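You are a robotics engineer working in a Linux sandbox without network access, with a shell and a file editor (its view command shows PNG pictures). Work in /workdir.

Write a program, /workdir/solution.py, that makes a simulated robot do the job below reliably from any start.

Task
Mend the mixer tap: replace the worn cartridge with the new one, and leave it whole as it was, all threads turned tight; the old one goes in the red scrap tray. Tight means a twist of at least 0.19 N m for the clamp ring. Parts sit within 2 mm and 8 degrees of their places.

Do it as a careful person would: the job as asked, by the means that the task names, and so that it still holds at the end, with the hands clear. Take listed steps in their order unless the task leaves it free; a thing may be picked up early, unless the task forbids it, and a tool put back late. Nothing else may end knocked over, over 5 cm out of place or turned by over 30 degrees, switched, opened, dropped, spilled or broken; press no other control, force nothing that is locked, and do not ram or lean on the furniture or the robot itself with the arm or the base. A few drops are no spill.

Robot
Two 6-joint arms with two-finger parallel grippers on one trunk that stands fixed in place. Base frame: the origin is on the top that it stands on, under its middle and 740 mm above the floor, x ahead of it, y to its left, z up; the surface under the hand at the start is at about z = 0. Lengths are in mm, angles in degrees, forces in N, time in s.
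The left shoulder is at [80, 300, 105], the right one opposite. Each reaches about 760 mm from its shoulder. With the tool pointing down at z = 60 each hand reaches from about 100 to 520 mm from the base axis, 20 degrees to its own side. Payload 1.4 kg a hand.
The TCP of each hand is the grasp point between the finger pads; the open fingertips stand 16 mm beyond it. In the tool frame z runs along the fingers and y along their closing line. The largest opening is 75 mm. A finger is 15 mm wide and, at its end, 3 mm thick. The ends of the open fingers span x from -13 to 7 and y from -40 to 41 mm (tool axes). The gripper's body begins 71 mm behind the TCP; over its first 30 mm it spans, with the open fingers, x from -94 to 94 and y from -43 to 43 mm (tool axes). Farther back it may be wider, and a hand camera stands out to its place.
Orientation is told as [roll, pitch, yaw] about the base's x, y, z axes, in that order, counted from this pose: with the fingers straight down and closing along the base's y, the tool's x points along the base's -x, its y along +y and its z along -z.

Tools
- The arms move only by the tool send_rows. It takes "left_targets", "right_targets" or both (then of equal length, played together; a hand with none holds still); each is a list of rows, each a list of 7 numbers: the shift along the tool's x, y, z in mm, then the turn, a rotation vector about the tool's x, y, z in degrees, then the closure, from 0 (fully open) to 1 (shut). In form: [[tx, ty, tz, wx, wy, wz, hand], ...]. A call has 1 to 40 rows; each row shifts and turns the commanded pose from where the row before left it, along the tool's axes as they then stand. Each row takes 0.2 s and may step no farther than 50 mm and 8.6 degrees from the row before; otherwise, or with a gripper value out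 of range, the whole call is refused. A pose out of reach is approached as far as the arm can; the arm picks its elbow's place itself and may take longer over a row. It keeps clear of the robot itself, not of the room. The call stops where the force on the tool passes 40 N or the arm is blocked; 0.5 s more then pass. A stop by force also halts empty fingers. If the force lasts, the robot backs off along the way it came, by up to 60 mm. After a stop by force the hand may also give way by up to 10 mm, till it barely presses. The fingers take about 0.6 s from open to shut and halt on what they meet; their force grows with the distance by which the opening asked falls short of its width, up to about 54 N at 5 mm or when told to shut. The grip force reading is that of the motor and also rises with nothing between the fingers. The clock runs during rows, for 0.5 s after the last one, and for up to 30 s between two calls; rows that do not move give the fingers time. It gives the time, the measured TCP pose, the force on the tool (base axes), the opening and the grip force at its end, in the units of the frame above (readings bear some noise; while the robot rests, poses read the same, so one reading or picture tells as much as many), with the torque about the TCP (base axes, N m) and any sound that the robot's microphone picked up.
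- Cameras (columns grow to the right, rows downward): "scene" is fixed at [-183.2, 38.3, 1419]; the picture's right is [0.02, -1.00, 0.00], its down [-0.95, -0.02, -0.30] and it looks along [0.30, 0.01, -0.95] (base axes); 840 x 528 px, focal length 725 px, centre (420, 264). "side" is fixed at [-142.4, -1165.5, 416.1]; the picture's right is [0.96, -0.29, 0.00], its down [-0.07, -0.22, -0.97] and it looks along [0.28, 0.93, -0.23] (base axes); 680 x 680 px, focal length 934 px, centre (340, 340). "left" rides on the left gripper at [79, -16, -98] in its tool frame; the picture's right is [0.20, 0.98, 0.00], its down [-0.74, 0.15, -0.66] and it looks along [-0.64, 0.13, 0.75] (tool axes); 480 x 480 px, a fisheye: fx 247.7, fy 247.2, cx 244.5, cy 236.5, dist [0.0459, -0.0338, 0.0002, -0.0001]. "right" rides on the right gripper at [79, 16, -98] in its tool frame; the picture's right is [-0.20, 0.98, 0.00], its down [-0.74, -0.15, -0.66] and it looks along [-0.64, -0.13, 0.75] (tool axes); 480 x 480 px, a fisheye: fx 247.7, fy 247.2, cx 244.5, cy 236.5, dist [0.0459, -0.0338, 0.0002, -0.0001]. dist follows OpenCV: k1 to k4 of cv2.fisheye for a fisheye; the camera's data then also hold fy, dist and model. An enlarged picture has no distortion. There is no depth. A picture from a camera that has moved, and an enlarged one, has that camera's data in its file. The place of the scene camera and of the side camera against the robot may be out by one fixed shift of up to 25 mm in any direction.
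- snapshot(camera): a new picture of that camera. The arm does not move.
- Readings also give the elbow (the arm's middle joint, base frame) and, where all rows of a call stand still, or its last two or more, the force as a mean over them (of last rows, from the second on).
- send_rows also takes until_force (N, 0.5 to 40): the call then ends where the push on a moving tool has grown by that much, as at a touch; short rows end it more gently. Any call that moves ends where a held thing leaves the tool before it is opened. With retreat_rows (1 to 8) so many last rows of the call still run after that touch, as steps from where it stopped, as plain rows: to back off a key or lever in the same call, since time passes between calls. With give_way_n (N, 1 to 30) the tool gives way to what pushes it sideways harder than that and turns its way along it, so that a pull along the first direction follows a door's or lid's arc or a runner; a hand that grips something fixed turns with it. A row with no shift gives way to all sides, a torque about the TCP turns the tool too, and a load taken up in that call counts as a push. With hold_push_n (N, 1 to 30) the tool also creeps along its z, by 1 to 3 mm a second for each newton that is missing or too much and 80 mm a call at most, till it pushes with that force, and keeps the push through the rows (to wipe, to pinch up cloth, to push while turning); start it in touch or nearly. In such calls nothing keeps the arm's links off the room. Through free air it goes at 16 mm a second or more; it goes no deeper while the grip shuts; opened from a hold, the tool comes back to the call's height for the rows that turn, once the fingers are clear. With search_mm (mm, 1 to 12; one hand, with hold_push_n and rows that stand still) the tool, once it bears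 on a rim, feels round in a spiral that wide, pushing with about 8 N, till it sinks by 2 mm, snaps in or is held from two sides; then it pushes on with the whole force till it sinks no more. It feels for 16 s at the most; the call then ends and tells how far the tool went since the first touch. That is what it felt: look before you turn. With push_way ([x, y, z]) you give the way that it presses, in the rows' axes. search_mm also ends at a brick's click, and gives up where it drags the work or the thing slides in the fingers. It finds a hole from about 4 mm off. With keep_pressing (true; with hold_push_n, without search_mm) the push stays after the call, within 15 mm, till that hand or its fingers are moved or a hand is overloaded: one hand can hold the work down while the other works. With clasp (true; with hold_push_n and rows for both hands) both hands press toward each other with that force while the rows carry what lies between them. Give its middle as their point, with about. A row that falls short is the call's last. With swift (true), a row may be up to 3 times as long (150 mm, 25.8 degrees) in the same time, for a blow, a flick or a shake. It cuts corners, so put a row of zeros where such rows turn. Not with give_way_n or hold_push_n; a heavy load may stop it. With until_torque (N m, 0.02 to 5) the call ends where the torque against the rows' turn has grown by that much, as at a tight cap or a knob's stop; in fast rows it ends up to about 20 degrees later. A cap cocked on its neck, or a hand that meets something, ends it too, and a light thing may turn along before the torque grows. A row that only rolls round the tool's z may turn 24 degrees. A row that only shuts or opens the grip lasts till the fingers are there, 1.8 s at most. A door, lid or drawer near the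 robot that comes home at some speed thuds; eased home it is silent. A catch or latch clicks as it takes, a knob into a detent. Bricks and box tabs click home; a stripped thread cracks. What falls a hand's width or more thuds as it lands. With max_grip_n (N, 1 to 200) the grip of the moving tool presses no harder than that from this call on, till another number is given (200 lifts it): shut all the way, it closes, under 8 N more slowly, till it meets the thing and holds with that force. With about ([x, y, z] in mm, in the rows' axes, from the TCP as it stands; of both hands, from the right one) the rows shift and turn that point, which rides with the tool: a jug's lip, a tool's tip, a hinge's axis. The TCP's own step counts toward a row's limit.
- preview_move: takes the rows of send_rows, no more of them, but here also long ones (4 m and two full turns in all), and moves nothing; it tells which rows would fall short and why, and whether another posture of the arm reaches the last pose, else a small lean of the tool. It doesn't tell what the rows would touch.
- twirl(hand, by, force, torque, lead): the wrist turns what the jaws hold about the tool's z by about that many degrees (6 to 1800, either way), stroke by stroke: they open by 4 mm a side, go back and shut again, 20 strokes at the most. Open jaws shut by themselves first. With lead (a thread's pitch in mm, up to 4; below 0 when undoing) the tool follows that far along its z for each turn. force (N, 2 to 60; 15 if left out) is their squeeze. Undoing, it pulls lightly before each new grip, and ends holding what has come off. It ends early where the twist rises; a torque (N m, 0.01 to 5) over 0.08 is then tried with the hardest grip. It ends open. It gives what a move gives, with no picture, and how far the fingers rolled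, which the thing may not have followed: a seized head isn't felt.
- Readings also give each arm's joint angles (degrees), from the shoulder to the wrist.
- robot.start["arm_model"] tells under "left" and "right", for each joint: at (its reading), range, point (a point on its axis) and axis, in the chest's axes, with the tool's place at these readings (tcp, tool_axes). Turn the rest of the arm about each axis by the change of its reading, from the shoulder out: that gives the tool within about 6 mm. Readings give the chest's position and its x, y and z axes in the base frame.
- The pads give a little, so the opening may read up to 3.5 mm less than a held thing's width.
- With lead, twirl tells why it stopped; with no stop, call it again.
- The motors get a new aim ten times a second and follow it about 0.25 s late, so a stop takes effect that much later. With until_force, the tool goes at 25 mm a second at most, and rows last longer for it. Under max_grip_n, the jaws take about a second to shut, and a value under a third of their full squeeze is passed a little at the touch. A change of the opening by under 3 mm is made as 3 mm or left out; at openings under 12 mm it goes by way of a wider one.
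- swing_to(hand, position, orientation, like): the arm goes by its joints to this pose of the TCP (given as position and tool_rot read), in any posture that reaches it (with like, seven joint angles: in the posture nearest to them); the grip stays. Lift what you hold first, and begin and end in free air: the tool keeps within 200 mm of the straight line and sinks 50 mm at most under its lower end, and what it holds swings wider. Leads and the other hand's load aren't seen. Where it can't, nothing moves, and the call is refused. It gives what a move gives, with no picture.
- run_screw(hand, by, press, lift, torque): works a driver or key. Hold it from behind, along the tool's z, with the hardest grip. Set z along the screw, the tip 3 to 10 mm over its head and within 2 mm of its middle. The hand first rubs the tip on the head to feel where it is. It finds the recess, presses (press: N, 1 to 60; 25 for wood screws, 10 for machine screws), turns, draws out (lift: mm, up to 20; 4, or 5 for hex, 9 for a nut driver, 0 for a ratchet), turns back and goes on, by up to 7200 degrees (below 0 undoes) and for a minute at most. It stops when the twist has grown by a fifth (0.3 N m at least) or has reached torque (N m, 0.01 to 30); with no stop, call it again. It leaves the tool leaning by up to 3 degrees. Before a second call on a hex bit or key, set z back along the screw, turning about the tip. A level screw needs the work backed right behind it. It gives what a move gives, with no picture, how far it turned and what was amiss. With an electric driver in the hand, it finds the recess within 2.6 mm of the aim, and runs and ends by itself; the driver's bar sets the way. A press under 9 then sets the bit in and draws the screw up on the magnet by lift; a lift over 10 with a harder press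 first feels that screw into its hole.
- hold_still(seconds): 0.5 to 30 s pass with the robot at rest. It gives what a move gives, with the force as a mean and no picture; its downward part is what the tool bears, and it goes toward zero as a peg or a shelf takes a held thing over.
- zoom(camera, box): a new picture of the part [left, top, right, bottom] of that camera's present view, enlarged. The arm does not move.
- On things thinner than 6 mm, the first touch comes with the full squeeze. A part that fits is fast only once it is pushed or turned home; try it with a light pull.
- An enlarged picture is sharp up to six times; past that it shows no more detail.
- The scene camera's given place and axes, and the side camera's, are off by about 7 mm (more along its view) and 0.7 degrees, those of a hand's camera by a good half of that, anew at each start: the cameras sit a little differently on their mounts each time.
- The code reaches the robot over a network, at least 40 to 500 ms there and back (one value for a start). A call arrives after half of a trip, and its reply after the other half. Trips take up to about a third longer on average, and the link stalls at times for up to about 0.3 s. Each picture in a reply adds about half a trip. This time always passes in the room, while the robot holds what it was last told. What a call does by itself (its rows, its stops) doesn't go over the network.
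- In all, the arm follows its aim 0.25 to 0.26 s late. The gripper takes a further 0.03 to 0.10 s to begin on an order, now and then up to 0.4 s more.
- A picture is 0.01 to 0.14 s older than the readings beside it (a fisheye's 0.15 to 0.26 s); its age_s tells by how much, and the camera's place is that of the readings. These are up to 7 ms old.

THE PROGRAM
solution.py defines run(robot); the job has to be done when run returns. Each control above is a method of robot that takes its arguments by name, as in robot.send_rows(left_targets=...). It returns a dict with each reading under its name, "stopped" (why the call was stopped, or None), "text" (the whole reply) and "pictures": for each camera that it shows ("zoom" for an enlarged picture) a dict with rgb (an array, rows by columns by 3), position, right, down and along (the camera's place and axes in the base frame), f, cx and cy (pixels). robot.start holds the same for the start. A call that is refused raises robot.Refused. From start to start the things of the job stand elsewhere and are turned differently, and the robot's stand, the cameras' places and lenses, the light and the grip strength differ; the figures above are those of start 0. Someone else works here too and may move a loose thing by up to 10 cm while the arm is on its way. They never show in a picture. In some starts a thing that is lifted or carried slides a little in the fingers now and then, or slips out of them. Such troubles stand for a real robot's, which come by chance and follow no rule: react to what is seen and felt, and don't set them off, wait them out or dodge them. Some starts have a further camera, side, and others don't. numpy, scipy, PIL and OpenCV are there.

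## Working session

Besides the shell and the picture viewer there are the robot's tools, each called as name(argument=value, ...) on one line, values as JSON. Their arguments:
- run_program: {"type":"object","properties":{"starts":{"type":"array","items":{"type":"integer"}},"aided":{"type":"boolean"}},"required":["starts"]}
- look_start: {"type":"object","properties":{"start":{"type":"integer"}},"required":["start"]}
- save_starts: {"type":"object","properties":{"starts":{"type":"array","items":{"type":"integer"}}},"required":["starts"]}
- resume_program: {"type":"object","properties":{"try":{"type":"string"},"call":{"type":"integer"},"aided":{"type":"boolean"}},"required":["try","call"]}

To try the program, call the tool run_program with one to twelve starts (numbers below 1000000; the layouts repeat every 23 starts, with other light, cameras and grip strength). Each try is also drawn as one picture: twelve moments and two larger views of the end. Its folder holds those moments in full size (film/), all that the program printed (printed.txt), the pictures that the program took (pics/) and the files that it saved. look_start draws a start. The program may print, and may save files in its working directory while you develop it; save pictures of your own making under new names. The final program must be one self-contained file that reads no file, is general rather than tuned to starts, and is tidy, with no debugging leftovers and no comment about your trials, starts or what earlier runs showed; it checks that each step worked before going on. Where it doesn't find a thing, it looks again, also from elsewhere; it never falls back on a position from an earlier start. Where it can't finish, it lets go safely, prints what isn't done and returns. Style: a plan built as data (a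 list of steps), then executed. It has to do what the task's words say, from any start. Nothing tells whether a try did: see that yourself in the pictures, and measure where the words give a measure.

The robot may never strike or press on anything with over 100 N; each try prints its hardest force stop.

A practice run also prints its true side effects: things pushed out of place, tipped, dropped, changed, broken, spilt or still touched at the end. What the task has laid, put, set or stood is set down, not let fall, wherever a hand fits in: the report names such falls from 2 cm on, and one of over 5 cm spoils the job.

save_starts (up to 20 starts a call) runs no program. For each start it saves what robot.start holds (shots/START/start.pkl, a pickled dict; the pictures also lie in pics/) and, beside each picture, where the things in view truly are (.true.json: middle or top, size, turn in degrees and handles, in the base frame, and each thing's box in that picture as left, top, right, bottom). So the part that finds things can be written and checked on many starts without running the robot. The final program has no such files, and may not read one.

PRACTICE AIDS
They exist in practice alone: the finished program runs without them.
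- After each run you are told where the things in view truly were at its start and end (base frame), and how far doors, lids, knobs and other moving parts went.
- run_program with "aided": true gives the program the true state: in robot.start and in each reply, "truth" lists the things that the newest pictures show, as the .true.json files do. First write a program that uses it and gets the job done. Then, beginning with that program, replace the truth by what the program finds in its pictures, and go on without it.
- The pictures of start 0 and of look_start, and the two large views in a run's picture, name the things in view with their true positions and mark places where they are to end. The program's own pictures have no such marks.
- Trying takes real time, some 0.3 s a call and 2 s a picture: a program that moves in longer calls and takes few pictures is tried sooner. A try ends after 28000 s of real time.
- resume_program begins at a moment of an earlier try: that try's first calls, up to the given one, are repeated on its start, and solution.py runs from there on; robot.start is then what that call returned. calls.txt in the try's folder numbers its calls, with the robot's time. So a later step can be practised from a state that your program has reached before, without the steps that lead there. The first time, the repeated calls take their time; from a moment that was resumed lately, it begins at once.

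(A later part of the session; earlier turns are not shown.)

```bash
cd /workdir && cat src/50_bench.py src/55_look.py
```

```text
# ---------------------------------------------------------------- what is where

UNFIT = -99.0   # the ease of a pose that will not do
HANDY = 290.0   # the distance from its foot at which an arm works best


class Trouble(Exception):
    """A step has not worked."""


def need(condition, trouble):
    if not condition:
        raise Trouble(trouble)


def balls_at(pose, balls):
    return np.c_[pose(balls[:, :3]), balls[:, 3]]


def room(balls, posts):
    """The gap between each ball (x, y, z, radius) and each upright post (x, y, radius, top)."""
    beside = np.linalg.norm(balls[:, None, :2] - posts[:, :2], axis=-1) - posts[:, 2]
    above = balls[:, None, 2] - posts[:, 3]
    return np.where((beside > 0) & (above > 0), np.hypot(beside, above), np.maximum(beside, above)) - balls[:, None, 3]


def lowest(pose, balls):
    return (pose(balls[:, :3])[:, 2] - balls[:, 3]).min()


def posts_on(pose, *posts):
    return [(*pose((x, y, 0))[:2], r, pose.p[2] + top) for x, y, r, top in posts]


@dataclass
class Grip:
    """The hand's pose in a part's frame and the width held; for a fallen part, the attitude in which to set it down."""
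    hand: Pose
    width: float
    attitude: np.ndarray = None

    def on(self, pose):
        """The hand's pose on a part, with its closing line made level."""
        hand = pose * self.hand
        line = hand.R[:, 1]
        return pinching(hand(PINCH), turn(np.degrees(np.cross(line, unit(line * (1, 1, 0))))) @ hand.R)

    def rest_of(self, part):
        return Pose() if self.attitude is None else part.resting(self.attitude)


class Bench:
    """The arms and the things of the job, as last seen."""

    def __init__(self, robot):
        self.robot = robot
        self.arms = {side: Arm(robot, side) for side in ("left", "right")}
        self.arm = self.arms["right"]
        self.overhead = Overhead(robot)
        self.parts = tap_parts()
        self.body = Thing("tap", BODY, 90, 150, all_round(Pose()))
        self.tray = Thing("scrap tray", TRAY, 65, 28, all_round(Pose(), span=180), tint=(RED, True))
        self.board = Thing("board", BOARD, 310, BOARD_TOP, all_round(Pose(), step=2, span=180))
        self.grip = Grip(Pose(), 0.0)   # the grip taken last
        self.blocked = []               # posts where the hand has met something unknown
        self.before = None              # the overhead picture from before the tap was taken apart

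    @property
    def tap(self):
        return self.body.pose

    def at(self, *places):
        return [part for part in self.parts.values() if part.place in places]

    def frame_of(self, place):
        return {"tap": self.tap, "hand": self.arm.tool}.get(place, Pose())

    def world(self, thing):
        return self.frame_of(thing.place) * thing.pose

    def put(self, thing, place, pose):
        thing.place, thing.pose = place, self.frame_of(place).inv * pose

    def lose(self, thing, trouble):
        self.put(thing, "lost", self.world(thing))
        raise Trouble(trouble)

    def tap_shapes(self, apart=None):
        return BODY + [Placed(part.shapes, part.pose) for part in self.at("tap") if part is not apart]

    def shapes_of(self, thing):
        return self.tap_shapes() if thing is self.body else thing.shapes

    def tap_top(self):
        return max([100.0] + [part.pose.p[2] + part.height for part in self.at("tap")])

    def floor(self, point, thing):
        """The height of what a thing rests on at a point."""
        if thing is self.body or thing is self.board:
            return BOARD_TOP if thing is self.body else 0.0
        for under, half, top in ((self.tray, (55, 45), TRAY_FLOOR), (self.body, (62, 75), PLATE_TOP), (self.board, (150, 280), BOARD_TOP)):
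            if under is not thing and under.place == "table" and (np.abs(under.pose.inv(point)[:2]) < half).all():
                return under.pose.p[2] + top
        return 0.0

    def posts(self, *apart):
        """Upright posts that cover what stands on the table, apart from some things."""
        posts = [(0, 0, 60, 900), (*self.arm.joints.foot[:2], 45, 200), *self.blocked]
        for other in self.arms.values():
            if other is not self.arm:
                foot = other.joints.foot
                posts += [(*(foot + (other.tool.p - foot) * k)[:2], 90, 400) for k in (0, 0.4, 0.8, 1.1)]
        spout = 156 if self.parts["lever"].place == "tap" else 80
        fixtures = {
            self.body: [(0, 0, 27, self.tap_top()), (35, 0, 14, spout), (60, 0, 14, spout), (85, 0, 14, 80),
                        (108, 0, 14, 80), *[(x, y, 36, 25) for x in (-36, 0, 36) for y in (-49, 0, 49)]],
            self.board: [(95, 170, 10, 24), (-95, -170, 10, 24)],
            self.tray: [(x, y, 6, 28) for x in range(-50, 51, 10) for y in range(-40, 41, 10) if abs(x) == 50 or abs(y) == 40]}
        for thing, cover in fixtures.items():
            if thing.place == "table" and thing not in apart:
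                posts += posts_on(thing.pose, *cover)
        for part in self.at("table"):
            if part not in apart and part.pose.lean < 10:
                blade = [(x, 0, 9, part.height + 8) for x in np.arange(20, part.blade, 15)]
                posts += posts_on(part.pose, (0, 0, part.radius, part.height), *blade)
            elif part not in apart:
                posts += [(x, y, r, z + r) for x, y, z, r in balls_at(part.pose, part.balls())]
        return np.array(posts)

    def load(self):
        """Balls that cover the hand and what it holds, in the hand's frame."""
        return np.concatenate([self.arm.balls(self.arm.width)] + [balls_at(part.pose, part.balls()) for part in self.at("hand")])

    def grips(self):
        return abs(self.arm.width - self.grip.width + 1) < 3.5

    def ease(self, poses, balls, posts, floor):
        """How well the arm can take up these poses: far from joint ends and things, and not much turned."""
        spare = min(room(balls_at(pose, balls), posts).min() for pose in poses)
        if spare < 0 or lowest(poses[0], balls) < floor:
            return UNFIT
        spare = min(spare + 3, *map(self.arm.margin, poses), 14)
        turned = abs(wrap(bearing(poses[0].R[:, 1]) - 90 - self.arm.azimuth(poses[0].p)))
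        return spare - turned / 30 if spare > 1 else UNFIT

    # ---- moving about

    def travel(self, goal):
        """Go to a pose, as low as the things in between allow."""
        arm, load = self.arm, self.load()
        posts = np.r_[self.posts(), [(0, 0, 2000, BOARD_TOP)]]
        need(arm.margin(goal) > 0, "a pose is out of reach")

        def path_at(level):
            up, down = ([arm.lifted(pose, z) for z in np.arange(level, pose.p[2], -60)] for pose in (arm.goal, goal))
            return arm.swing([arm.angles_for(pose) for pose in (*up[::-1], *down, goal)], 14 if self.at("hand") else 22)

        def spare(path):
            fine = [a + (b - a) * k / 2 for a, b in zip(path, path[1:]) for k in (1, 2)]
            return min((room(balls_at(arm.pose_at(q), load), posts) - wanted).min() for q in fine)

        for _ in range(3):
            if not arm.aim_known:
                arm.reset_aim()
            wanted = np.minimum(*(room(balls_at(pose, load), posts) - 3 for pose in (arm.goal, goal))).clip(max=18)
            rated = []
            for level in range(0, 280, 30):
                path = path_at(level)
                rated.append((spare(path), path))
                if rated[-1][0] >= 0:
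                    break
            path = max(rated, key=lambda pair: pair[0])[1]
            say("travel", goal.p, len(path), "level", level, "spare %.0f" % max(r[0] for r in rated))  # DEV
            stopped = arm.play(path, shake=True)
            if stopped != OUT_OF_REACH:
                break
        need(not stopped, stopped)

    def go(self, goal, **options):
        stopped = self.arm.line(goal, **options)
        need(not stopped, stopped)

    def settle(self, goal):
        """Go exactly to a pose near by."""
        for _ in range(3):
            self.go(goal, shake=True)
            miss = self.arm.tool.twist_to(goal)
            say("settle", miss, self.arm.sag)  # DEV
            if np.linalg.norm(miss / (0.8, 0.8, 2.0, 0.7, 0.7, 1.2)) < 1.2:
                return

    def stow(self, azimuth=85):
        """Raise the arm and turn it outward, out of the overhead camera's way."""
        arm = self.arm
        azimuth *= np.sign(arm.joints.foot[1])
        if abs(arm.azimuth(arm.tool.p) - azimuth) > 5:
            for way in (arm.azimuth(arm.tool.p), azimuth):
                self.travel(Pose(arm.joints.foot + heading(way) * 300 + Z * 310, attitude(way, 50)))


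# ---------------------------------------------------------------- finding things

SEEN = 0.55     # share of a model's edges that must show where it is expected
FOUND = 0.62    # where it is searched for from afar
FOUND_CLOSE = 0.68
UPRIGHT = 12.0  # the most that a part may lean and still be taken as standing
TILES = [np.array([x, y, 0.0]) for x in (170, 410) for y in range(-600, 601, 240)]


def has_its_tint(view, pose, thing):
    if thing.tint is None:
        return True
    channel, wanted = thing.tint
    spread = np.random.default_rng(0).uniform(-0.7, 0.7, (400, 3)) * (thing.radius, thing.radius, thing.height / 2)
    rgb = view.colours(view.pixel(pose(spread + Z * thing.height / 2)))
    rival = np.maximum(rgb[:, 2 - channel], rgb[:, 1] * (channel == RED))
    return (np.mean(rgb[:, channel] > 1.5 * rival + 10) > 0.1) == wanted


def slot_turn(view, pose):
    """By how much the slot in a cartridge's red foot is turned from the x of its pose: 0 or 90."""
    face = 90 * round(bearing(pose.inv(view.eye)) / 90)

    def red(angles):
        rgb = view.colours(view.pixel(pose([heading(face + a) * 14.3 + Z * z for a in angles for z in (1.6, 2.4, 3.2)])))
        return float(np.mean(rgb[:, 0] - rgb[:, 1]))

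    beside = max(red((-30, -26, -22)), red((22, 26, 30)))
    say("slot", face, red((-5, 0, 5)), beside)  # DEV
    return (face if red((-5, 0, 5)) < 0.6 * beside else face + 90) % 180


class Lookout(Bench):
    def screens(self, apart=None):
        """What the hand puts between its camera and the table."""
        return [self.arm.fingers()] + [Placed(part.shapes, self.world(part)) for part in self.at("hand") if part is not apart]

    def tap_screen(self, apart=None):
        return [Placed(self.tap_shapes(apart), self.tap)] if self.body.place == "table" and apart is not self.body else []

    # ---- searching

    def hunt(self, camera, thing, centre, reach, rests, sway=0.0):
        """Search a square of the table for a thing in one of its rests; notes its pose and tells whether it is there."""
        shapes, by_hand = self.shapes_of(thing), camera is self.arm
        size = max(thing.radius, thing.height / 2, getattr(thing, "blade", 0) * 0.7)
        view = camera.snapshot() if by_hand and reach + size > 100 else camera.zoom(centre, reach + size)
        screens = self.tap_screen(thing) + (self.screens() if by_hand else [])
        count = int(np.ceil(reach / np.linalg.norm(centre - view.eye) / min(0.08, 9 / thing.radius)))
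        steps = ((np.arange(count) + 0.5) * 2 / count - 1) * reach
        cells = [np.array([centre[0] + x, centre[1] + y, 0]) for x in steps for y in steps]
        cells = [cell + Z * self.floor(cell, thing) for cell in cells if -50 < cell[0] < 620 and abs(cell[1]) < 800]
        slack = np.clip(0.05 * size, 1.2, 4.5)
        fallen = by_hand and isinstance(thing, Part)
        tried, fits = [], []
        for merit, pose in sweep(view, shapes, [rest.shifted(c) for c in cells for rest in rests], reach / count, slack, screens):
            if merit < 0.4 or len(tried) > (7 if fallen else 3) or (fits and not fallen):
                break
            middle = pose(Z * thing.height / 2)
            again = any((np.abs(pose.twist_to(p)) < (*[3 * slack + 6] * 3, 20, 20, 20)).all() for p in tried)
            if again or self.taken(thing, middle) or not view.shows(view.pixel(middle)):
                continue
            tried.append(pose)
            close = view if by_hand and (size > 50 or reach < 60) else camera.zoom(middle, 1.5 * size)
            ray = unit(middle - close.eye)
            cov = doubt(pose, 1.5 * slack, (5, 5, 5) if fallen else (0.7, 0.7, 4), 15 * (shapes is CARTRIDGE), sway, close.eye)
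            cov[:3, :3] += np.outer(ray, ray) * (6 if fallen else 15) ** 2
            fit = fit_pose([close], shapes, pose, cov, screens, tries=3)
            log_fit("hunt %s merit %.2f lean %.0f" % (thing.name, merit, pose.lean), [close], fit, pose, fit.pose)  # DEV
            if fit.share > (FOUND_CLOSE if fallen else FOUND) and has_its_tint(close, fit.pose, thing):
                fits.append((fit.share, fit.pose if by_hand else self.grounded(thing, fit.pose, ray)))
        if fits:
            pose = max(fits, key=lambda pair: pair[0])[1]
            self.put(thing, "tap" if fallen and pose.p[2] > self.tap.p[2] + 70 else "table", pose)
        return bool(fits)

    def taken(self, thing, point):
        """Whether another part is known to be at a point."""
        others = [part.pose(Z * part.height / 2) for part in self.at("table") if part is not thing]
        return isinstance(thing, Part) and any(np.linalg.norm(point - other) < 25 for other in others)

    def grounded(self, thing, pose, ray):
        """A pose seen from afar, slid along the line of sight until it rests on what lies under it."""
        rest = max(thing.rests, key=lambda r: np.trace(r.R.T @ pose.R))
        drop = self.floor(pose(Z * thing.height / 2), thing) + rest.p[2] - pose.p[2]
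        return Pose(pose.p + ray * drop / ray[2], turn(Z * rotvec(pose.R @ rest.R.T)[2]) @ rest.R)

    def changes(self, near):
        """Points of the table where something has come that is not known to be there, the likeliest first."""
        self.stow()
        view, slop = self.overhead.snapshot(), np.ones((5, 5), np.uint8)
        before = self.before.smooth * np.median(view.smooth + 1) / np.median(self.before.smooth + 1)
        change = np.maximum(view.smooth - cv2.dilate(before, slop), cv2.erode(before, slop) - view.smooth).max(axis=2).clip(0, 30)
        known = [balls_at(part.pose, part.balls()) for part in self.at("table")]
        for ball in np.concatenate([[(*self.tap(Z * z), 24) for z in (100, 135)], *known]):
            cv2.circle(change, view.pixel(ball[:3]).astype(int).tolist(), int(ball[3] * view.scale(ball[:3])) + 3, 0, -1)
        change = cv2.GaussianBlur(change, (0, 0), 4)
        rows, columns = np.nonzero((change == cv2.dilate(change, np.ones((21, 21), np.uint8))) & (change > 1.5))
        points = view.on_level(np.c_[columns, rows], BOARD_TOP + 20)
        merit = change[rows, columns] / (150 + np.linalg.norm((points - near)[:, :2], axis=1))
        cv2.imwrite("change%03d.jpg" % NFIT[0], np.hstack([view.rgb[..., ::-1], np.dstack([change * 10] * 3)])); say("changes", [(points[k][:2].round().tolist(), round(float(change[rows[k], columns[k]]), 1)) for k in np.argsort(-merit)[:8]])  # DEV
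        return points[np.argsort(-merit)[:8]]

    def look_at(self, point):
        """Bring the hand's camera near a point of the table, from a side where the tap does not hide it."""
        arm, posts = self.arm, self.posts()
        way, out = arm.azimuth(point), np.linalg.norm((point - arm.joints.foot)[:2])
        under = arm.joints.foot + heading(way) * np.clip(out, 235, 450)
        poses = [arm.lifted(Pose(under - heading(way + side) * 35, attitude(way + side, 0)), height)
                 for height in (120, 210) for side in (0, 50, -50, 95, -95)]

        def merit(pose):
            hidden = self.tap_screen()[0].hides(point[None], (pose * arm.camera).p, 10)[0]
            return min(room(balls_at(pose, self.load()), posts).min(), 15) - 12 * hidden - 99 * (arm.margin(pose) < 1)

        self.travel(max(poses, key=merit))

    def lookouts(self, thing):
        """Searches (camera, centre, reach, rests) for a thing; moves the arm so that each can be made."""
        arm = self.arm
        start = thing.pose.p if thing.pose else self.tap.p if self.tap else np.mean(TILES, axis=0)
        tiles = sorted((t for t in TILES if np.linalg.norm(t - arm.joints.foot) < 620), key=lambda t: np.linalg.norm(t - start))
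        rests = thing.rests
        if isinstance(thing, Part) and self.before:
            rests = thing.lyings()
            arm.grip(FULL_OPENING)
            if np.linalg.norm((start - self.tap.p)[:2]) < 45:
                self.travel(pinching(self.tap(Z * 195), attitude(arm.azimuth(self.tap.p), 25)))
                self.see_tap(focus=50, radius=70)
                levels = np.arange(thing.seat, thing.entry + 4, 4) - PLATE_TOP
                yield arm, self.tap(Z * 130), 4, [rest.shifted(Z * z) for rest in thing.rests for z in levels]
            for points in (lambda: [np.r_[start[:2], BOARD_TOP + 20]], lambda: self.changes(start)):
                for point in points():
                    self.look_at(point)
                    yield arm, point, 40, rests
        else:
            wide = thing is self.body or thing is self.tray
            squares = [(start, 450)] if wide else [(start, 130)] + [(tile, 125) for tile in tiles if isinstance(thing, Part)]
            yield self.overhead, *squares[0], rests
            for azimuth in (85, 40):
                self.stow(azimuth)
                for square in squares:
                    yield self.overhead, *square, rests
        for tile in [np.r_[start[:2], 0], *tiles]:
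            way = arm.azimuth(tile)
            out = np.clip(np.linalg.norm((tile - arm.joints.foot)[:2]) - 70, 230, 400)
            self.travel(arm.lifted(Pose(arm.joints.foot + heading(way) * out, attitude(way, 10)), 220))
            yield arm, tile, 125, rests

    def locate(self, thing):
        """Search for a thing whose place is not known."""
        if thing.place == "lost":
            found = any(self.hunt(camera, thing, *search) for camera, *search in self.lookouts(thing))
            need(found, f"the {thing.name} is nowhere to be seen")
            say("located", thing.name, thing.place, self.world(thing)(Z * thing.height / 2), "yaw %.0f lean %.0f" % (thing.pose.yaw, thing.pose.lean))  # DEV

    # ---- looking closely

    def sight(self, shapes, expected, cov, screens, focus, radius):
        """Find shapes in a wide picture, then exactly in an enlarged one."""
        wide = self.arm.snapshot()
        rough = fit_pose([wide], shapes, expected, cov, screens)
        views = [wide, self.arm.zoom(rough.pose(Z * focus), radius)]
        return views, fit_pose(views, shapes, expected, cov, screens, near=rough)

    def see_tap(self, apart=None, focus=None, radius=45, shift=3.0, sway=0.3):
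        """Look at the tap, leaving one of its parts out of the fit; gives the pictures."""
        screens = self.screens() + ([Placed(apart.shapes, self.world(apart))] if apart else [])
        cov = doubt(self.tap, shift, spin=shift, sway=sway, pivot=self.arm.tool.p)
        views, fit = self.sight(self.tap_shapes(apart), self.tap, cov, screens, focus or self.tap_top() - 25, radius)
        log_fit("tap", views, fit, self.tap * raised(110), fit.pose * raised(110))  # DEV
        if fit.share < SEEN:
            self.lose(self.body, "the tap is not where it was")
        self.body.pose = fit.pose
        return views

    def see_on_tap(self, part):
        views = self.see_tap(part, focus=part.pose.p[2] + part.height / 2)
        pose = self.world(part)
        cov = doubt(pose, (0.7, 0.7, 3), 1.5, spin=3)
        fit = fit_pose(views, part.shapes, pose, cov, self.screens() + self.tap_screen(part))
        log_fit(part.name + " on tap", views, fit, pose, fit.pose)  # DEV
        if fit.share < SEEN:
            self.lose(part, f"the {part.name} does not show on the tap")
        self.put(part, "tap", fit.pose)

    def see_on_table(self, thing):
        pose, screens = thing.pose, self.screens() + self.tap_screen()
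        cov = doubt(pose, (5, 5, 3), (0.5, 0.5, 4) if pose.lean < 2 else (2, 2, 4))
        radius = max(42, 1.2 * thing.radius, 55 * (thing.shapes is LEVER))
        views, fit = self.sight(thing.shapes, pose, cov, screens, thing.height / 2, radius)
        if thing.shapes is CARTRIDGE:
            turned = [fit.pose * raised(0, spin) for spin in range(-36, 46, 12)]
            fit = max((refine_pose(views, CARTRIDGE, p, p, doubt(p, 1, 0.5, spin=8), screens) for p in turned),
                      key=lambda f: f.share + f.shares[1] / 2)
        log_fit(thing.name + " on table", views, fit, pose, fit.pose)  # DEV
        if fit.share < SEEN:
            self.lose(thing, f"the {thing.name} is not where it was")
        keyed = thing is self.parts["new"] and fit.pose.lean < UPRIGHT
        thing.pose = fit.pose * raised(0, slot_turn(views[1], fit.pose) if keyed else 0)

    def see_in_hand(self, part, views=None):
        views = views or [self.arm.zoom(self.world(part)((part.blade / 4, 0, part.height / 2)), 48)]
        if not self.grips():
            self.lose(part, f"the {part.name} is not between the fingers")
        pivot = Pose(self.arm.tool(PINCH), self.world(part).R)
        held = pivot.inv * self.world(part)
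        for size in (1, 2.5):
            spin = 2 * size * (part.blade > 0 and self.grip.width == part.width)
            cov = doubt(pivot, (2.5 * size, 0.7, 2.5 * size), (0.7, 4 * size, 0.7), spin, axes=self.arm.tool.R)
            fit = fit_pose(views, [Placed(part.shapes, held)], pivot, cov, self.screens(part), tries=3)
            if fit.share > 0.7:
                break
        log_fit(part.name + " in hand", views, fit, pivot, fit.pose)  # DEV
        need(fit.share > SEEN, f"the {part.name} does not show in the hand")
        self.put(part, "hand", fit.pose * held)
```

```bash
cd /workdir && cat src/58_grips.py
```

```text
# ---------------------------------------------------------------- choosing grips and spots

GAPE = 22.0   # by how much the fingers open beyond a part's width
PULL = 70.0   # how far the soft arm may have to aim upward to draw a part off the tap
CROSSWISE = 75   # turned so far from facing outward, the hand can tilt fully both ways to stand a part up


def best_first(rated):
    return sorted(rated, key=lambda entry: -entry[0])


def rightings(pose, line):
    """(merit, attitude) in which to set down a fallen part, held across a line, so that it ends nearer to upright."""
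    if pose.lean > 135:
        return [(40 - short, turn(way * line * (90 - short)) @ pose.R) for way in (1, -1) for short in (0, 5, 10)]
    axis = unit(np.cross(pose.R[:, 2], Z))
    return [(40 - short / 2, turn(axis * (pose.lean - short)) @ pose.R) for short in range(0, 25, 6) if short < pose.lean / 2]


class Planner(Lookout):
    def placings(self, pose, spins, hand, rise, balls, posts):
        """The like placings of a part as (ease, pose), the easiest first; hand is the hand's pose in its frame."""
        natural = self.arm.azimuth(pose.p) - bearing((pose * hand).R[:, 1]) + 90
        poses = [pose * raised(0, spin) for spin in spins if abs(wrap(spin - natural)) < 112]
        rated = [(self.ease([p * hand, (p * hand).shifted(Z * rise)], balls, posts, pose.p[2]), p) for p in poses]
        return best_first(rated) or [(UNFIT, pose)]

    def tap_placing(self, part, hand):
        balls, rise = self.arm.balls(part.width + GAPE), max(45, part.entry + 16 - part.seat)
        return self.placings(self.tap * raised(part.seat), part.spins, hand, rise, balls, self.posts(self.body))[0]

    def upright_grip(self, part, for_tap):
        """The grip on a standing part that is easiest here and, if asked, at the tap."""
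        pose, on_tap, rated = self.world(part), part.place == "tap", []
        balls, posts = self.arm.balls(part.width + GAPE), self.posts(self.body if on_tap else part)
        rise = PULL if on_tap else 35
        for facing in part.facings:
            for tilt in (20, 28, 36, 10, 0):
                hand = pinching(Z * part.pinch, attitude(facing, tilt))
                limit = self.tap_placing(part, hand)[0] if for_tap else np.inf
                rated += [(min(ease, limit) - abs(tilt - 20) / 6, placing, hand)
                          for ease, placing in self.placings(pose, part.spins, hand, rise, balls, posts)]
        for ease, placing, hand in best_first(rated)[:12]:
            if ease > UNFIT and self.arm.reaches((placing * hand).shifted(Z * rise), (placing * hand).shifted(-Z * 4)):
                say("grip", part.name, "ease %.1f" % ease, "tilt %.0f" % (180 - hand.lean), "off %.0f" % wrap(bearing((placing * hand).R[:, 1]) - 90 - self.arm.azimuth(pose.p)))  # DEV
                self.put(part, part.place, placing)
                return Grip(hand, part.width)
        return None

    def clasping_grip(self, part, to_right):
        """A grip on a part that lies anyhow; if asked and where possible, one by which it can be turned toward upright."""
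        pose, posts, rated = part.pose, self.posts(part), []
        floor = pose.p[2] - part.resting(pose.R).p[2]
        for clasp in (c for c in part.clasps if c.leans[0] <= pose.lean <= c.leans[1]):
            balls = self.arm.balls(clasp.width + GAPE)
            for line in (pose.R @ across for across in clasp.across if abs(pose.R[2] @ across) < 0.1):
                rests = [(merit, part.resting(R)) for merit, R in [(0, pose.R)] + (rightings(pose, line) if to_right else [])]
                for tilt in range(-48, 49, 6):
                    hand = pinching(pose(clasp.point), attitude(bearing(line) - 90, tilt))
                    ease = self.ease([hand, hand.shifted(Z * 50)], balls, posts, floor) - abs(tilt - 10) / 12
                    rated += [(ease + merit, rest, Grip(pose.inv * hand, clasp.width, rest.R)) for merit, rest in rests
                              if ease > UNFIT and lowest(rest * pose.inv * hand, balls) > 1]
        for merit, rest, grip in best_first(rated)[:150]:
            hand = grip.on(pose)
            if self.handy_turns(rest * grip.hand) and self.arm.reaches(hand.shifted(Z * 50), hand):
                say("clasp", part.name, "merit %.1f" % merit, "lean %.0f -> %.0f" % (pose.lean, rest.lean), "hand %.0f -> %.0f" % (180 - hand.lean, 180 - (rest * grip.hand).lean), "of", len(rated))  # DEV
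                return grip
        return None

    def choose_grip(self, part, for_tap):
        grip = None
        if part.place == "tap" or part.pose.lean < UPRIGHT:
            grip = (for_tap and self.upright_grip(part, True)) or self.upright_grip(part, False)
        if not grip and part.place == "table":
            grip = self.clasping_grip(part, for_tap)
        need(grip, f"the {part.name} is out of reach")
        return grip

    def facing(self, point, hand, turned):
        """The frame at a point in which the hand faces away from its arm, turned by an angle."""
        return upright(point, self.arm.azimuth(point) + turned + 90 - bearing(hand.R[:, 1]))

    def handy_turns(self, hand):
        """The turns from facing outward at which the arm can hold the hand in this way over the board."""
        point = self.arm.joints.foot + heading(self.arm.azimuth(self.tap.p)) * HANDY + Z * BOARD_TOP
        return [turned for turned in range(-135, 136, 15) if self.arm.margin(self.facing(point, hand, turned) * hand) > 8]

    def free_spot(self, part):
        """A pose on the board where the held part and the hand have room."""
        arm, posts, load, rated = self.arm, self.posts(), self.load(), []
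        rest = self.grip.rest_of(part)
        hand = rest * part.pose.inv
        wanted = 0 if self.grip.attitude is None else CROSSWISE
        turns = sorted(self.handy_turns(hand) or [0], key=lambda turned: abs(abs(turned) - wanted))[:5]
        for point in self.board.pose([(x, y, BOARD_TOP) for x in range(-90, 91, 15) for y in range(-210, 211, 15)]):
            if self.floor(point, part) < self.board.pose.p[2] + BOARD_TOP + 1:
                reach = np.linalg.norm(point - arm.joints.foot)
                effort = (np.linalg.norm(point - self.tap.p) + abs(reach - HANDY) + point[0] / 2) / 12
                for turned in turns:
                    spot = self.facing(point, hand, turned)
                    spare = room(balls_at(spot * hand, load), posts).min()
                    if spare > 8:
                        rated.append((min(spare, 45) - effort - abs(abs(turned) - wanted) / 3, spot))
        for _, spot in best_first(rated)[:200]:
            if min(arm.margin((spot * hand).shifted(Z * z)) for z in (-14, 50)) > 5 and arm.reaches((spot * hand).shifted(-Z * 12)):
                return spot * rest
        raise Trouble("the board has no free spot")

    def tray_spot(self, part):
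        rest, posts = self.grip.rest_of(part), self.posts()
        balls = np.r_[self.arm.balls(self.grip.width + GAPE), balls_at(part.pose, part.balls() * (1, 1, 1, 0.7))]
        spots = [(self.placings(self.tray.pose * upright((x, 0, TRAY_FLOOR)), ANY_WAY, rest * part.pose.inv, 55, balls, posts)[0], x)
                 for x in (0, -22, 22)]
        return best_first([(ease - abs(x), spot) for (ease, spot), x in spots])[0][1] * rest
```

```bash
cd /workdir && cat src/60_job.py
```

```text
# ---------------------------------------------------------------- handling the parts

THREAD_PITCH = 1.5
RING_LOOSE = 96.0   # height of the clamp ring's foot when it rests on the thread
FIRM, AT_STOP = 0.35, 0.6   # N m at the wrist, which include the wrist's own friction
PUSHES = (14, 24, 33)


class Handler(Planner):
    def see(self, part):
        """Look at a part before taking it; tells whether it is about as it was thought to be."""
        before = self.world(part)
        if part.place == "tap":
            self.see_on_tap(part)
        else:
            self.see_on_table(part)
        return (np.abs(before.twist_to(self.world(part))) < 10).all()

    def over(self, part, hand):
        """A pose of the hand raised until the fingertips are clear of a part."""
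        balls = balls_at(self.world(part), part.balls())
        top = self.tap.p[2] + self.tap_top() if part.place == "tap" else (balls[:, 2] + balls[:, 3]).max() - 4
        return hand.shifted(Z * (top + 28 - hand(PINCH)[2]))

    def pick(self, part, for_tap):
        """Take a part from the tap or the table."""
        arm, on_tap = self.arm, part.place == "tap"
        for _ in range(3):
            self.grip = grip = self.choose_grip(part, for_tap)
            arm.grip(grip.width + GAPE)
            self.travel(self.over(part, grip.on(self.world(part))))
            if self.see(part):
                break
        self.go(self.over(part, grip.on(self.world(part))).shifted(-Z * 4), shake=True)
        self.go(grip.on(self.world(part)).shifted(Z * 3), until_force=12)
        need(self.see(part), f"the {part.name} has shifted")
        self.settle(grip.on(self.world(part)))
        arm.grip(0)
        show(arm, "gripped")  # DEV
        need(self.grips(), f"the fingers missed the {part.name}")
        self.put(part, "hand", self.world(part))
        if on_tap:
            self.pull(part)
        else:
            self.go(arm.goal.shifted(Z * 28), pace=4)
        show(arm, "lifted")  # DEV
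        self.see_in_hand(part)

    def steer(self, part, upright_as, rise, pace):
        """Aim the held part up or down, righting it and giving way sideways, since the arm leans under load."""
        arm, pose, felt = self.arm, self.world(part), self.arm.reading("wrist_force")[:2]
        twist = np.r_[0.25 * (felt - felt.clip(-3, 3)), rise, 0.6 * pose.twist_to(upright_as)[3:]]
        goal = pose.nudged(twist) * pose.inv * arm.goal
        self.go(arm.lifted(goal, goal.p[2]) if rise > 0 else goal, pace=pace)
        rel = self.tap.inv * self.world(part); show(arm, "steer %s %s lag %.0f" % (rel.p, self.world(part).twist_to(upright_as)[3:], arm.goal.p[2] - arm.tool.p[2]))  # DEV
        need(self.grips(), f"the {part.name} has left the fingers")

    def pull(self, part):
        """Draw the held part straight up until it is clear of the tap."""
        arm, start = self.arm, self.world(part)
        for _ in range(14):
            lag = arm.goal.p[2] - arm.tool.p[2]
            if (self.tap.inv * self.world(part)).p[2] > part.entry + 6 and lag < 12:
                return
            need(arm.reading("wrist_force")[2] > -PUSHES[-1], f"the {part.name} is stuck")
            self.steer(part, start, 10, pace=4)
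        raise Trouble(f"the {part.name} does not come off")

    def hold(self, part, for_tap=False):
        """Have a part in the hand; for the tap, by way of standing it up or of a handier spot if need be."""
        for _ in range(12):
            self.locate(part)
            if part.place != "hand":
                self.pick(part, for_tap)
            if not for_tap or (self.grip.attitude is None and self.tap_placing(part, part.pose.inv)[0] > UNFIT):
                return
            self.lay_aside(part)
        raise Trouble(f"no grip on the {part.name} suits the tap")

    def release(self):
        self.arm.grip(self.grip.width + GAPE)
        if not self.arm.aim_known:
            self.arm.reset_aim()

    def set_down(self, part, spot):
        """Lower the held part onto a spot under it until it touches, let go, and see where it has come to rest."""
        arm = self.arm
        self.see_in_hand(part)
        self.go((spot * part.pose.inv).shifted(Z * 9), shake=True)
        for force in (5, 10):
            arm.line((spot * part.pose.inv).shifted(-Z * 14), pace=2.5, until_force=force)
            above = self.world(part).p[2] - spot.p[2]
            show(arm, "down %.1f" % above)  # DEV
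            if above < 4.5:
                break
        if above > 8:
            self.blocked.append((*spot.p[:2], 15, spot.p[2] + above))
        need(abs(above) < 8 and self.grips(), f"the {part.name} did not come down on its spot")
        self.put(part, "table", self.world(part))
        self.release()
        if self.grip.attitude is None:
            self.go(self.over(part, arm.goal))
            self.see_on_table(part)
        else:
            self.go(arm.goal.shifted(-arm.goal.R[:, 2] * 30))
            self.go(arm.goal.shifted(Z * 25))
            part.place = "lost"
            self.locate(part)

    def lay_aside(self, part):
        """Set the held part down on a free spot."""
        spot = self.free_spot(part)
        self.travel((spot * part.pose.inv).shifted(Z * 20))
        self.set_down(part, spot)

    def align(self, part, height, spin):
        """Bring the held part over the tap, with its foot at a height."""
        for _ in range(5):
            self.see_in_hand(part, self.see_tap(focus=height + 5, radius=48))
            goal = self.tap * raised(height, spin)
            miss = self.world(part).twist_to(goal)
            say("align", height, miss)  # DEV
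            if np.linalg.norm(miss[:2]) < 0.9 and abs(miss[2]) < 3 and np.linalg.norm(miss[3:]) < 1.2:
                return
            self.settle(goal * part.pose.inv)
        need(np.linalg.norm(miss[:2]) < 2.5, f"the {part.name} does not line up with the tap")

    def press(self, part, force, spin):
        """Push the held part down until the wrist feels a force or the part snaps in."""
        for _ in range(30):
            missing = force - self.arm.reading("wrist_force")[2]
            if missing < 0 or self.arm.snapped:
                return
            self.steer(part, self.tap * raised(0, spin), -np.clip(missing / 2, 3, 6), pace=2)
        raise Trouble(f"the {part.name} meets no resistance")

    def push_home(self, part, home, forces, spin):
        """Push the held part onto the tap, by harder and harder forces until it is home, and let go."""
        tap, self.arm.snapped = self.tap, False
        for force in forces:
            self.press(part, force, spin)
            self.see_in_hand(part, self.see_tap(focus=home + 20, radius=48))
            reached = self.tap.inv * self.world(part)
            say("pressed", force, reached.p, reached.lean)  # DEV
            if self.arm.snapped if part.snaps else reached.p[2] < home + 0.7:
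                break
        self.body.pose = tap  # the loaded arm bends, which made the tap seem lower
        self.go(tap * reached * part.pose.inv, pace=4)
        self.put(part, "tap", tap * reached)
        self.release()

    # ---- the thread

    def on_ring(self, ring, offset, tilt):
        return pinching(self.tap(Z * (ring.pose.p[2] + ring.pinch)), attitude(self.arm.azimuth(self.tap.p) + offset, tilt))

    def ring_tilt(self, ring):
        """The least tilt of the hand with which the wrist has room for whole strokes."""
        def margin(tilt):
            return min(self.arm.margin(self.on_ring(ring, offset, tilt).shifted(Z * 18)) for offset in range(-80, 81, 20))

        return max(range(0, 21, 4), key=lambda tilt: min(margin(tilt), 2))

    def over_ring(self):
        return pinching(self.tap(Z * 168), attitude(self.arm.azimuth(self.tap.p), 20))

    def roll(self, by, rise=0.0, **options):
        """Turn the hand about the tap's axis, counterclockwise from above."""
        axis, n = upright(self.tap(Z * 105)), int(1 + abs(by) / 8)
        start = axis.inv * self.arm.goal
        return self.arm.follow([axis * raised(rise * min(1, 3 * k / n), by * k / n) * start for k in range(1, n + 1)], **options)

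    def rolled(self):
        return wrap(bearing(self.arm.goal.R[:, 1]) - 90 - self.arm.azimuth(self.tap.p))

    def roll_to(self, offset):
        stopped = self.roll(offset - self.rolled())
        need(not stopped, stopped)

    def take_ring(self, ring, offset, tilt):
        """Shut the fingers on the ring, with the hand turned by offset from facing outward."""
        arm, self.grip = self.arm, Grip(Pose(), ring.width)
        self.release()
        if np.linalg.norm(arm.tool(PINCH) - self.on_ring(ring, 0, tilt)(PINCH)) > 15:
            self.travel(self.over_ring())
            self.see_on_tap(ring)
            self.go(self.over_ring(), shake=True)
            self.go(self.on_ring(ring, 0, tilt), until_force=12)
        self.roll_to(offset)
        self.see_on_tap(ring)
        self.settle(self.on_ring(ring, offset, tilt))
        arm.grip(0)
        show(arm, "on ring tilt %d" % tilt)  # DEV
        need(self.grips(), "the fingers missed the clamp ring")

    def leave_ring(self, ring):
        self.release()
        self.roll_to(0)
        self.see_on_tap(ring)
        self.go(self.over_ring())


# ---------------------------------------------------------------- the job

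class Job(Handler):
    def find_tap(self):
        self.locate(self.body)
        self.arm = min(self.arms.values(), key=lambda arm: np.linalg.norm(self.tap.p - arm.joints.foot))

    def calibrate(self):
        """Learn where the camera sits on the hand, and the joints' offsets from several views of the tap."""
        arm = self.arm
        arm.grip(FULL_OPENING)
        self.travel(Pose(self.tap(Z * 215), attitude(arm.azimuth(self.tap.p), 25)))
        view = arm.zoom(arm.tool.p, 62)
        fit = fit_pose([view], fingers(arm.width), arm.tool, doubt(arm.tool, 4.5, sway=0.35, pivot=view.eye), tries=6)
        log_fit("fingers", [view], fit, arm.tool, fit.pose)  # DEV
        need(fit.share > 0.7, "the fingers do not show clearly")
        arm.mount = arm.mount * arm.tool.inv * fit.pose
        if not self.hunt(arm, self.body, self.tap.p, 70, [raised(0, self.tap.yaw)], sway=3):
            self.lose(self.body, "the tap does not show in the hand's camera")
        sightings, guess = [], upright((*self.tap.p[:2], BOARD_TOP + 120), self.tap.yaw)
        for tilt, roll in ((25, 0), (17, 55), (17, -55), (35, 0)):
            if sightings:
                self.travel(Pose(self.tap(Z * 195), attitude(arm.azimuth(self.tap.p), tilt) @ turn(Z * roll)))
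            self.see_tap(focus=110, radius=55, shift=4, sway=2 / (1 + len(sightings)))
            sightings.append((arm.angles, arm.tool.inv * self.tap * raised(120)))
            middle, misfit = arm.learn(sightings, guess)
            self.body.pose = middle * raised(-120)
            say("offsets", arm.offsets, arm.drift, self.tap.p, misfit)  # DEV
        need(misfit < 6, "the views of the tap do not agree")

    def survey(self):
        """Match the overhead camera to the arm by the tap, and find the other things."""
        self.stow()
        tap = self.tap
        if not self.hunt(self.overhead, self.body, tap.p, 60, [raised(0, tap.yaw)]):
            self.lose(self.body, "the tap does not show from overhead")
        self.overhead.shift += tap.p - self.tap.p
        self.body.pose = tap
        picture = self.overhead.snapshot()
        for thing in (self.board, self.tray, self.parts["new"]):
            self.locate(thing)
        self.before = picture

    def take_off(self, part):
        self.locate(part)
        if part.place != "table":
            self.hold(part)
            self.lay_aside(part)

    def unscrew(self, ring):
        """Turn the ring stroke by stroke, pulling lightly, until it lifts off its thread."""
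        self.locate(ring)
        if ring.place != "tap":
            return
        arm, tilt = self.arm, self.ring_tilt(ring)
        for _ in range(18):
            self.take_ring(ring, -82, tilt)
            level = arm.tool.p[2]
            stopped = self.roll(164, rise=10)
            show(arm, "undone z %.2f rise %.1f" % (ring.pose.p[2], arm.tool.p[2] - level))  # DEV
            need(not stopped, stopped)
            free = arm.tool.p[2] - level > 5 and ring.pose.p[2] > RING_LOOSE - 1.5
            self.go(arm.goal.shifted(-Z * (13 if free else 9)), pace=3)
            ring.pose = raised(min(RING_LOOSE, ring.pose.p[2] + THREAD_PITCH / 2))
            if free:
                return self.leave_ring(ring)
        raise Trouble("the clamp ring does not come off its thread")

    def in_tray(self, part):
        middle = self.tray.pose.inv(self.world(part)(Z * part.height / 2))
        return part.place == "table" and (np.abs(middle) < (46, 36, part.height / 2 + 12)).all()

    def scrap(self, part):
        for thing in (self.tray, part):
            self.locate(thing)
        if not self.in_tray(part):
            self.hold(part)
            self.travel((self.tray_spot(part) * part.pose.inv).shifted(Z * 55))
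            self.see_on_table(self.tray)
            spot = self.tray_spot(part)
            self.travel((spot * part.pose.inv).shifted(Z * 45))
            self.set_down(part, spot)
            need(self.in_tray(part), f"the {part.name} is not in the tray")

    def install(self, part):
        """Set a part on the tap and push it home; the clamp ring only as far as its thread."""
        arm, loose = self.arm, part is self.parts["ring"]
        home = RING_LOOSE if loose else part.seat
        self.hold(part, for_tap=True)
        seat = self.tap_placing(part, part.pose.inv)[1]
        spin = (self.tap.inv * seat).yaw
        self.travel((seat * part.pose.inv).shifted(Z * (part.entry + 12 - part.seat)))
        if part.mouth < part.entry:
            self.align(part, part.entry + 10, spin)
        self.align(part, part.mouth + 6, spin)
        self.push_home(part, home, (7,) if loose else PUSHES, spin)
        self.see_on_tap(part)
        say("seated", part.pose.p, part.pose.lean, part.pose.yaw)  # DEV
        self.go(self.over(part, arm.goal))
        need(part.pose.p[2] < home + 1.8 and part.pose.lean < 4, f"the {part.name} does not sit in its place")
        need(arm.snapped or not part.snaps, f"the {part.name} has not snapped home")

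    def tighten(self, ring):
        """Screw the ring down until it meets its stop, or stays firm while the fingers slip."""
        self.locate(ring)
        if ring.place != "tap":
            self.install(ring)
        arm, tilt = self.arm, self.ring_tilt(ring)
        for _ in range(18):
            self.take_ring(ring, 82, tilt)
            stopped = self.roll(-150, rise=-6, until_torque=0.2)
            show(arm, "done up z %.2f yaw %.0f" % (ring.pose.p[2], bearing(arm.tool.R[:, 1])))  # DEV
            ring.pose = raised(max(ring.seat, ring.pose.p[2] - THREAD_PITCH * 0.4))
            twists = []
            while stopped and len(twists) < 18 and max(twists, default=0) < AT_STOP and self.rolled() > -85:
                self.roll(-3)
                twists.append(arm.reading("wrist_torque")[2])
                show(arm, "twist yaw %.1f" % bearing(arm.tool.R[:, 1]))  # DEV
            if max(twists, default=0) > AT_STOP or sum(twist > FIRM for twist in twists) > 10:
                self.roll(4)
                self.leave_ring(ring)
                need(ring.pose.p[2] < ring.seat + 1, "the clamp ring has jammed on its thread")
                for part in self.at("tap"):
                    part.pose = raised(part.seat)
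                return
        raise Trouble("the clamp ring does not come tight")

    # ---- when a step fails

    def recover(self):
        """Get the hand clear, leaving behind a part that sticks in the tap."""
        arm = self.arm
        if arm.closure == 1 and self.grips():
            arm.reset_aim()
        for part in self.at("hand"):
            pose = self.world(part)
            if not self.grips():
                self.put(part, "lost", pose)
            elif (np.abs(self.tap.inv(pose.p) - Z * part.seat) < (8, 8, part.mouth - part.seat + 2)).all():
                self.put(part, "tap", pose)
        if not self.at("hand"):
            self.release()
        if arm.tool.p[2] < 190:
            arm.line(arm.lifted(arm.goal, min(190, arm.tool.p[2] + 70)), pace=6)
        self.locate(self.body)

    def attempt(self, step, *parts):
        """Try a step until it has worked; gives the last trouble if it has not."""
        trouble = None
        for _ in range(6):
            try:
                if trouble:
                    self.recover()
                step(self, *parts)
                return None
            except (Trouble, self.robot.Refused) as error:
                trouble = str(error)
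                dev_trouble(self, trouble)  # DEV
        return trouble

    def let_go(self):
        """Put down what the hand holds, where it is if it cannot be laid aside, and move the hand clear."""
        self.attempt(Job.recover)
        for part in self.at("hand"):
            if self.attempt(Job.lay_aside, part) and part.place == "hand":
                self.arm.line(self.arm.goal.shifted(-Z * self.arm.tool.p[2]), pace=4, until_force=6)
                self.put(part, "table", self.world(part))
                self.attempt(Job.recover)
        self.attempt(Job.stow)


PLAN = [
    ("find the tap", Job.find_tap),
    ("calibrate the arm at the tap", Job.calibrate),
    ("find the board, the tray and the new cartridge", Job.survey),
    ("take the lever off", Job.take_off, "lever"),
    ("take the dome cover off", Job.take_off, "dome"),
    ("unscrew the clamp ring", Job.unscrew, "ring"),
    ("take the clamp ring off", Job.take_off, "ring"),
    ("put the worn cartridge in the scrap tray", Job.scrap, "worn"),
    ("put the new cartridge in", Job.install, "new"),
    ("set the clamp ring on", Job.install, "ring"),
    ("tighten the clamp ring", Job.tighten, "ring"),
    ("put the dome cover on", Job.install, "dome"),
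    ("put the lever on", Job.install, "lever"),
    ("move the hand clear", Job.stow),
]


def run(robot):
    job = Job(robot)
    job, first = dev_start(robot)  # DEV
    for number, (what, step, *names) in enumerate(PLAN):
        if number < first: continue  # DEV
        dev_step(job, number, what)  # DEV
        trouble = job.attempt(step, *(job.parts[name] for name in names))
        if trouble:
            job.let_go()
            print(f"Could not {what}: {trouble}.")
            print("Not done: " + "; ".join(entry[0] for entry in PLAN[number:]) + ".")
            return
    dev_step(job, 99, "done")  # DEV
    print("The tap is mended and the worn cartridge is in the scrap tray.")
```

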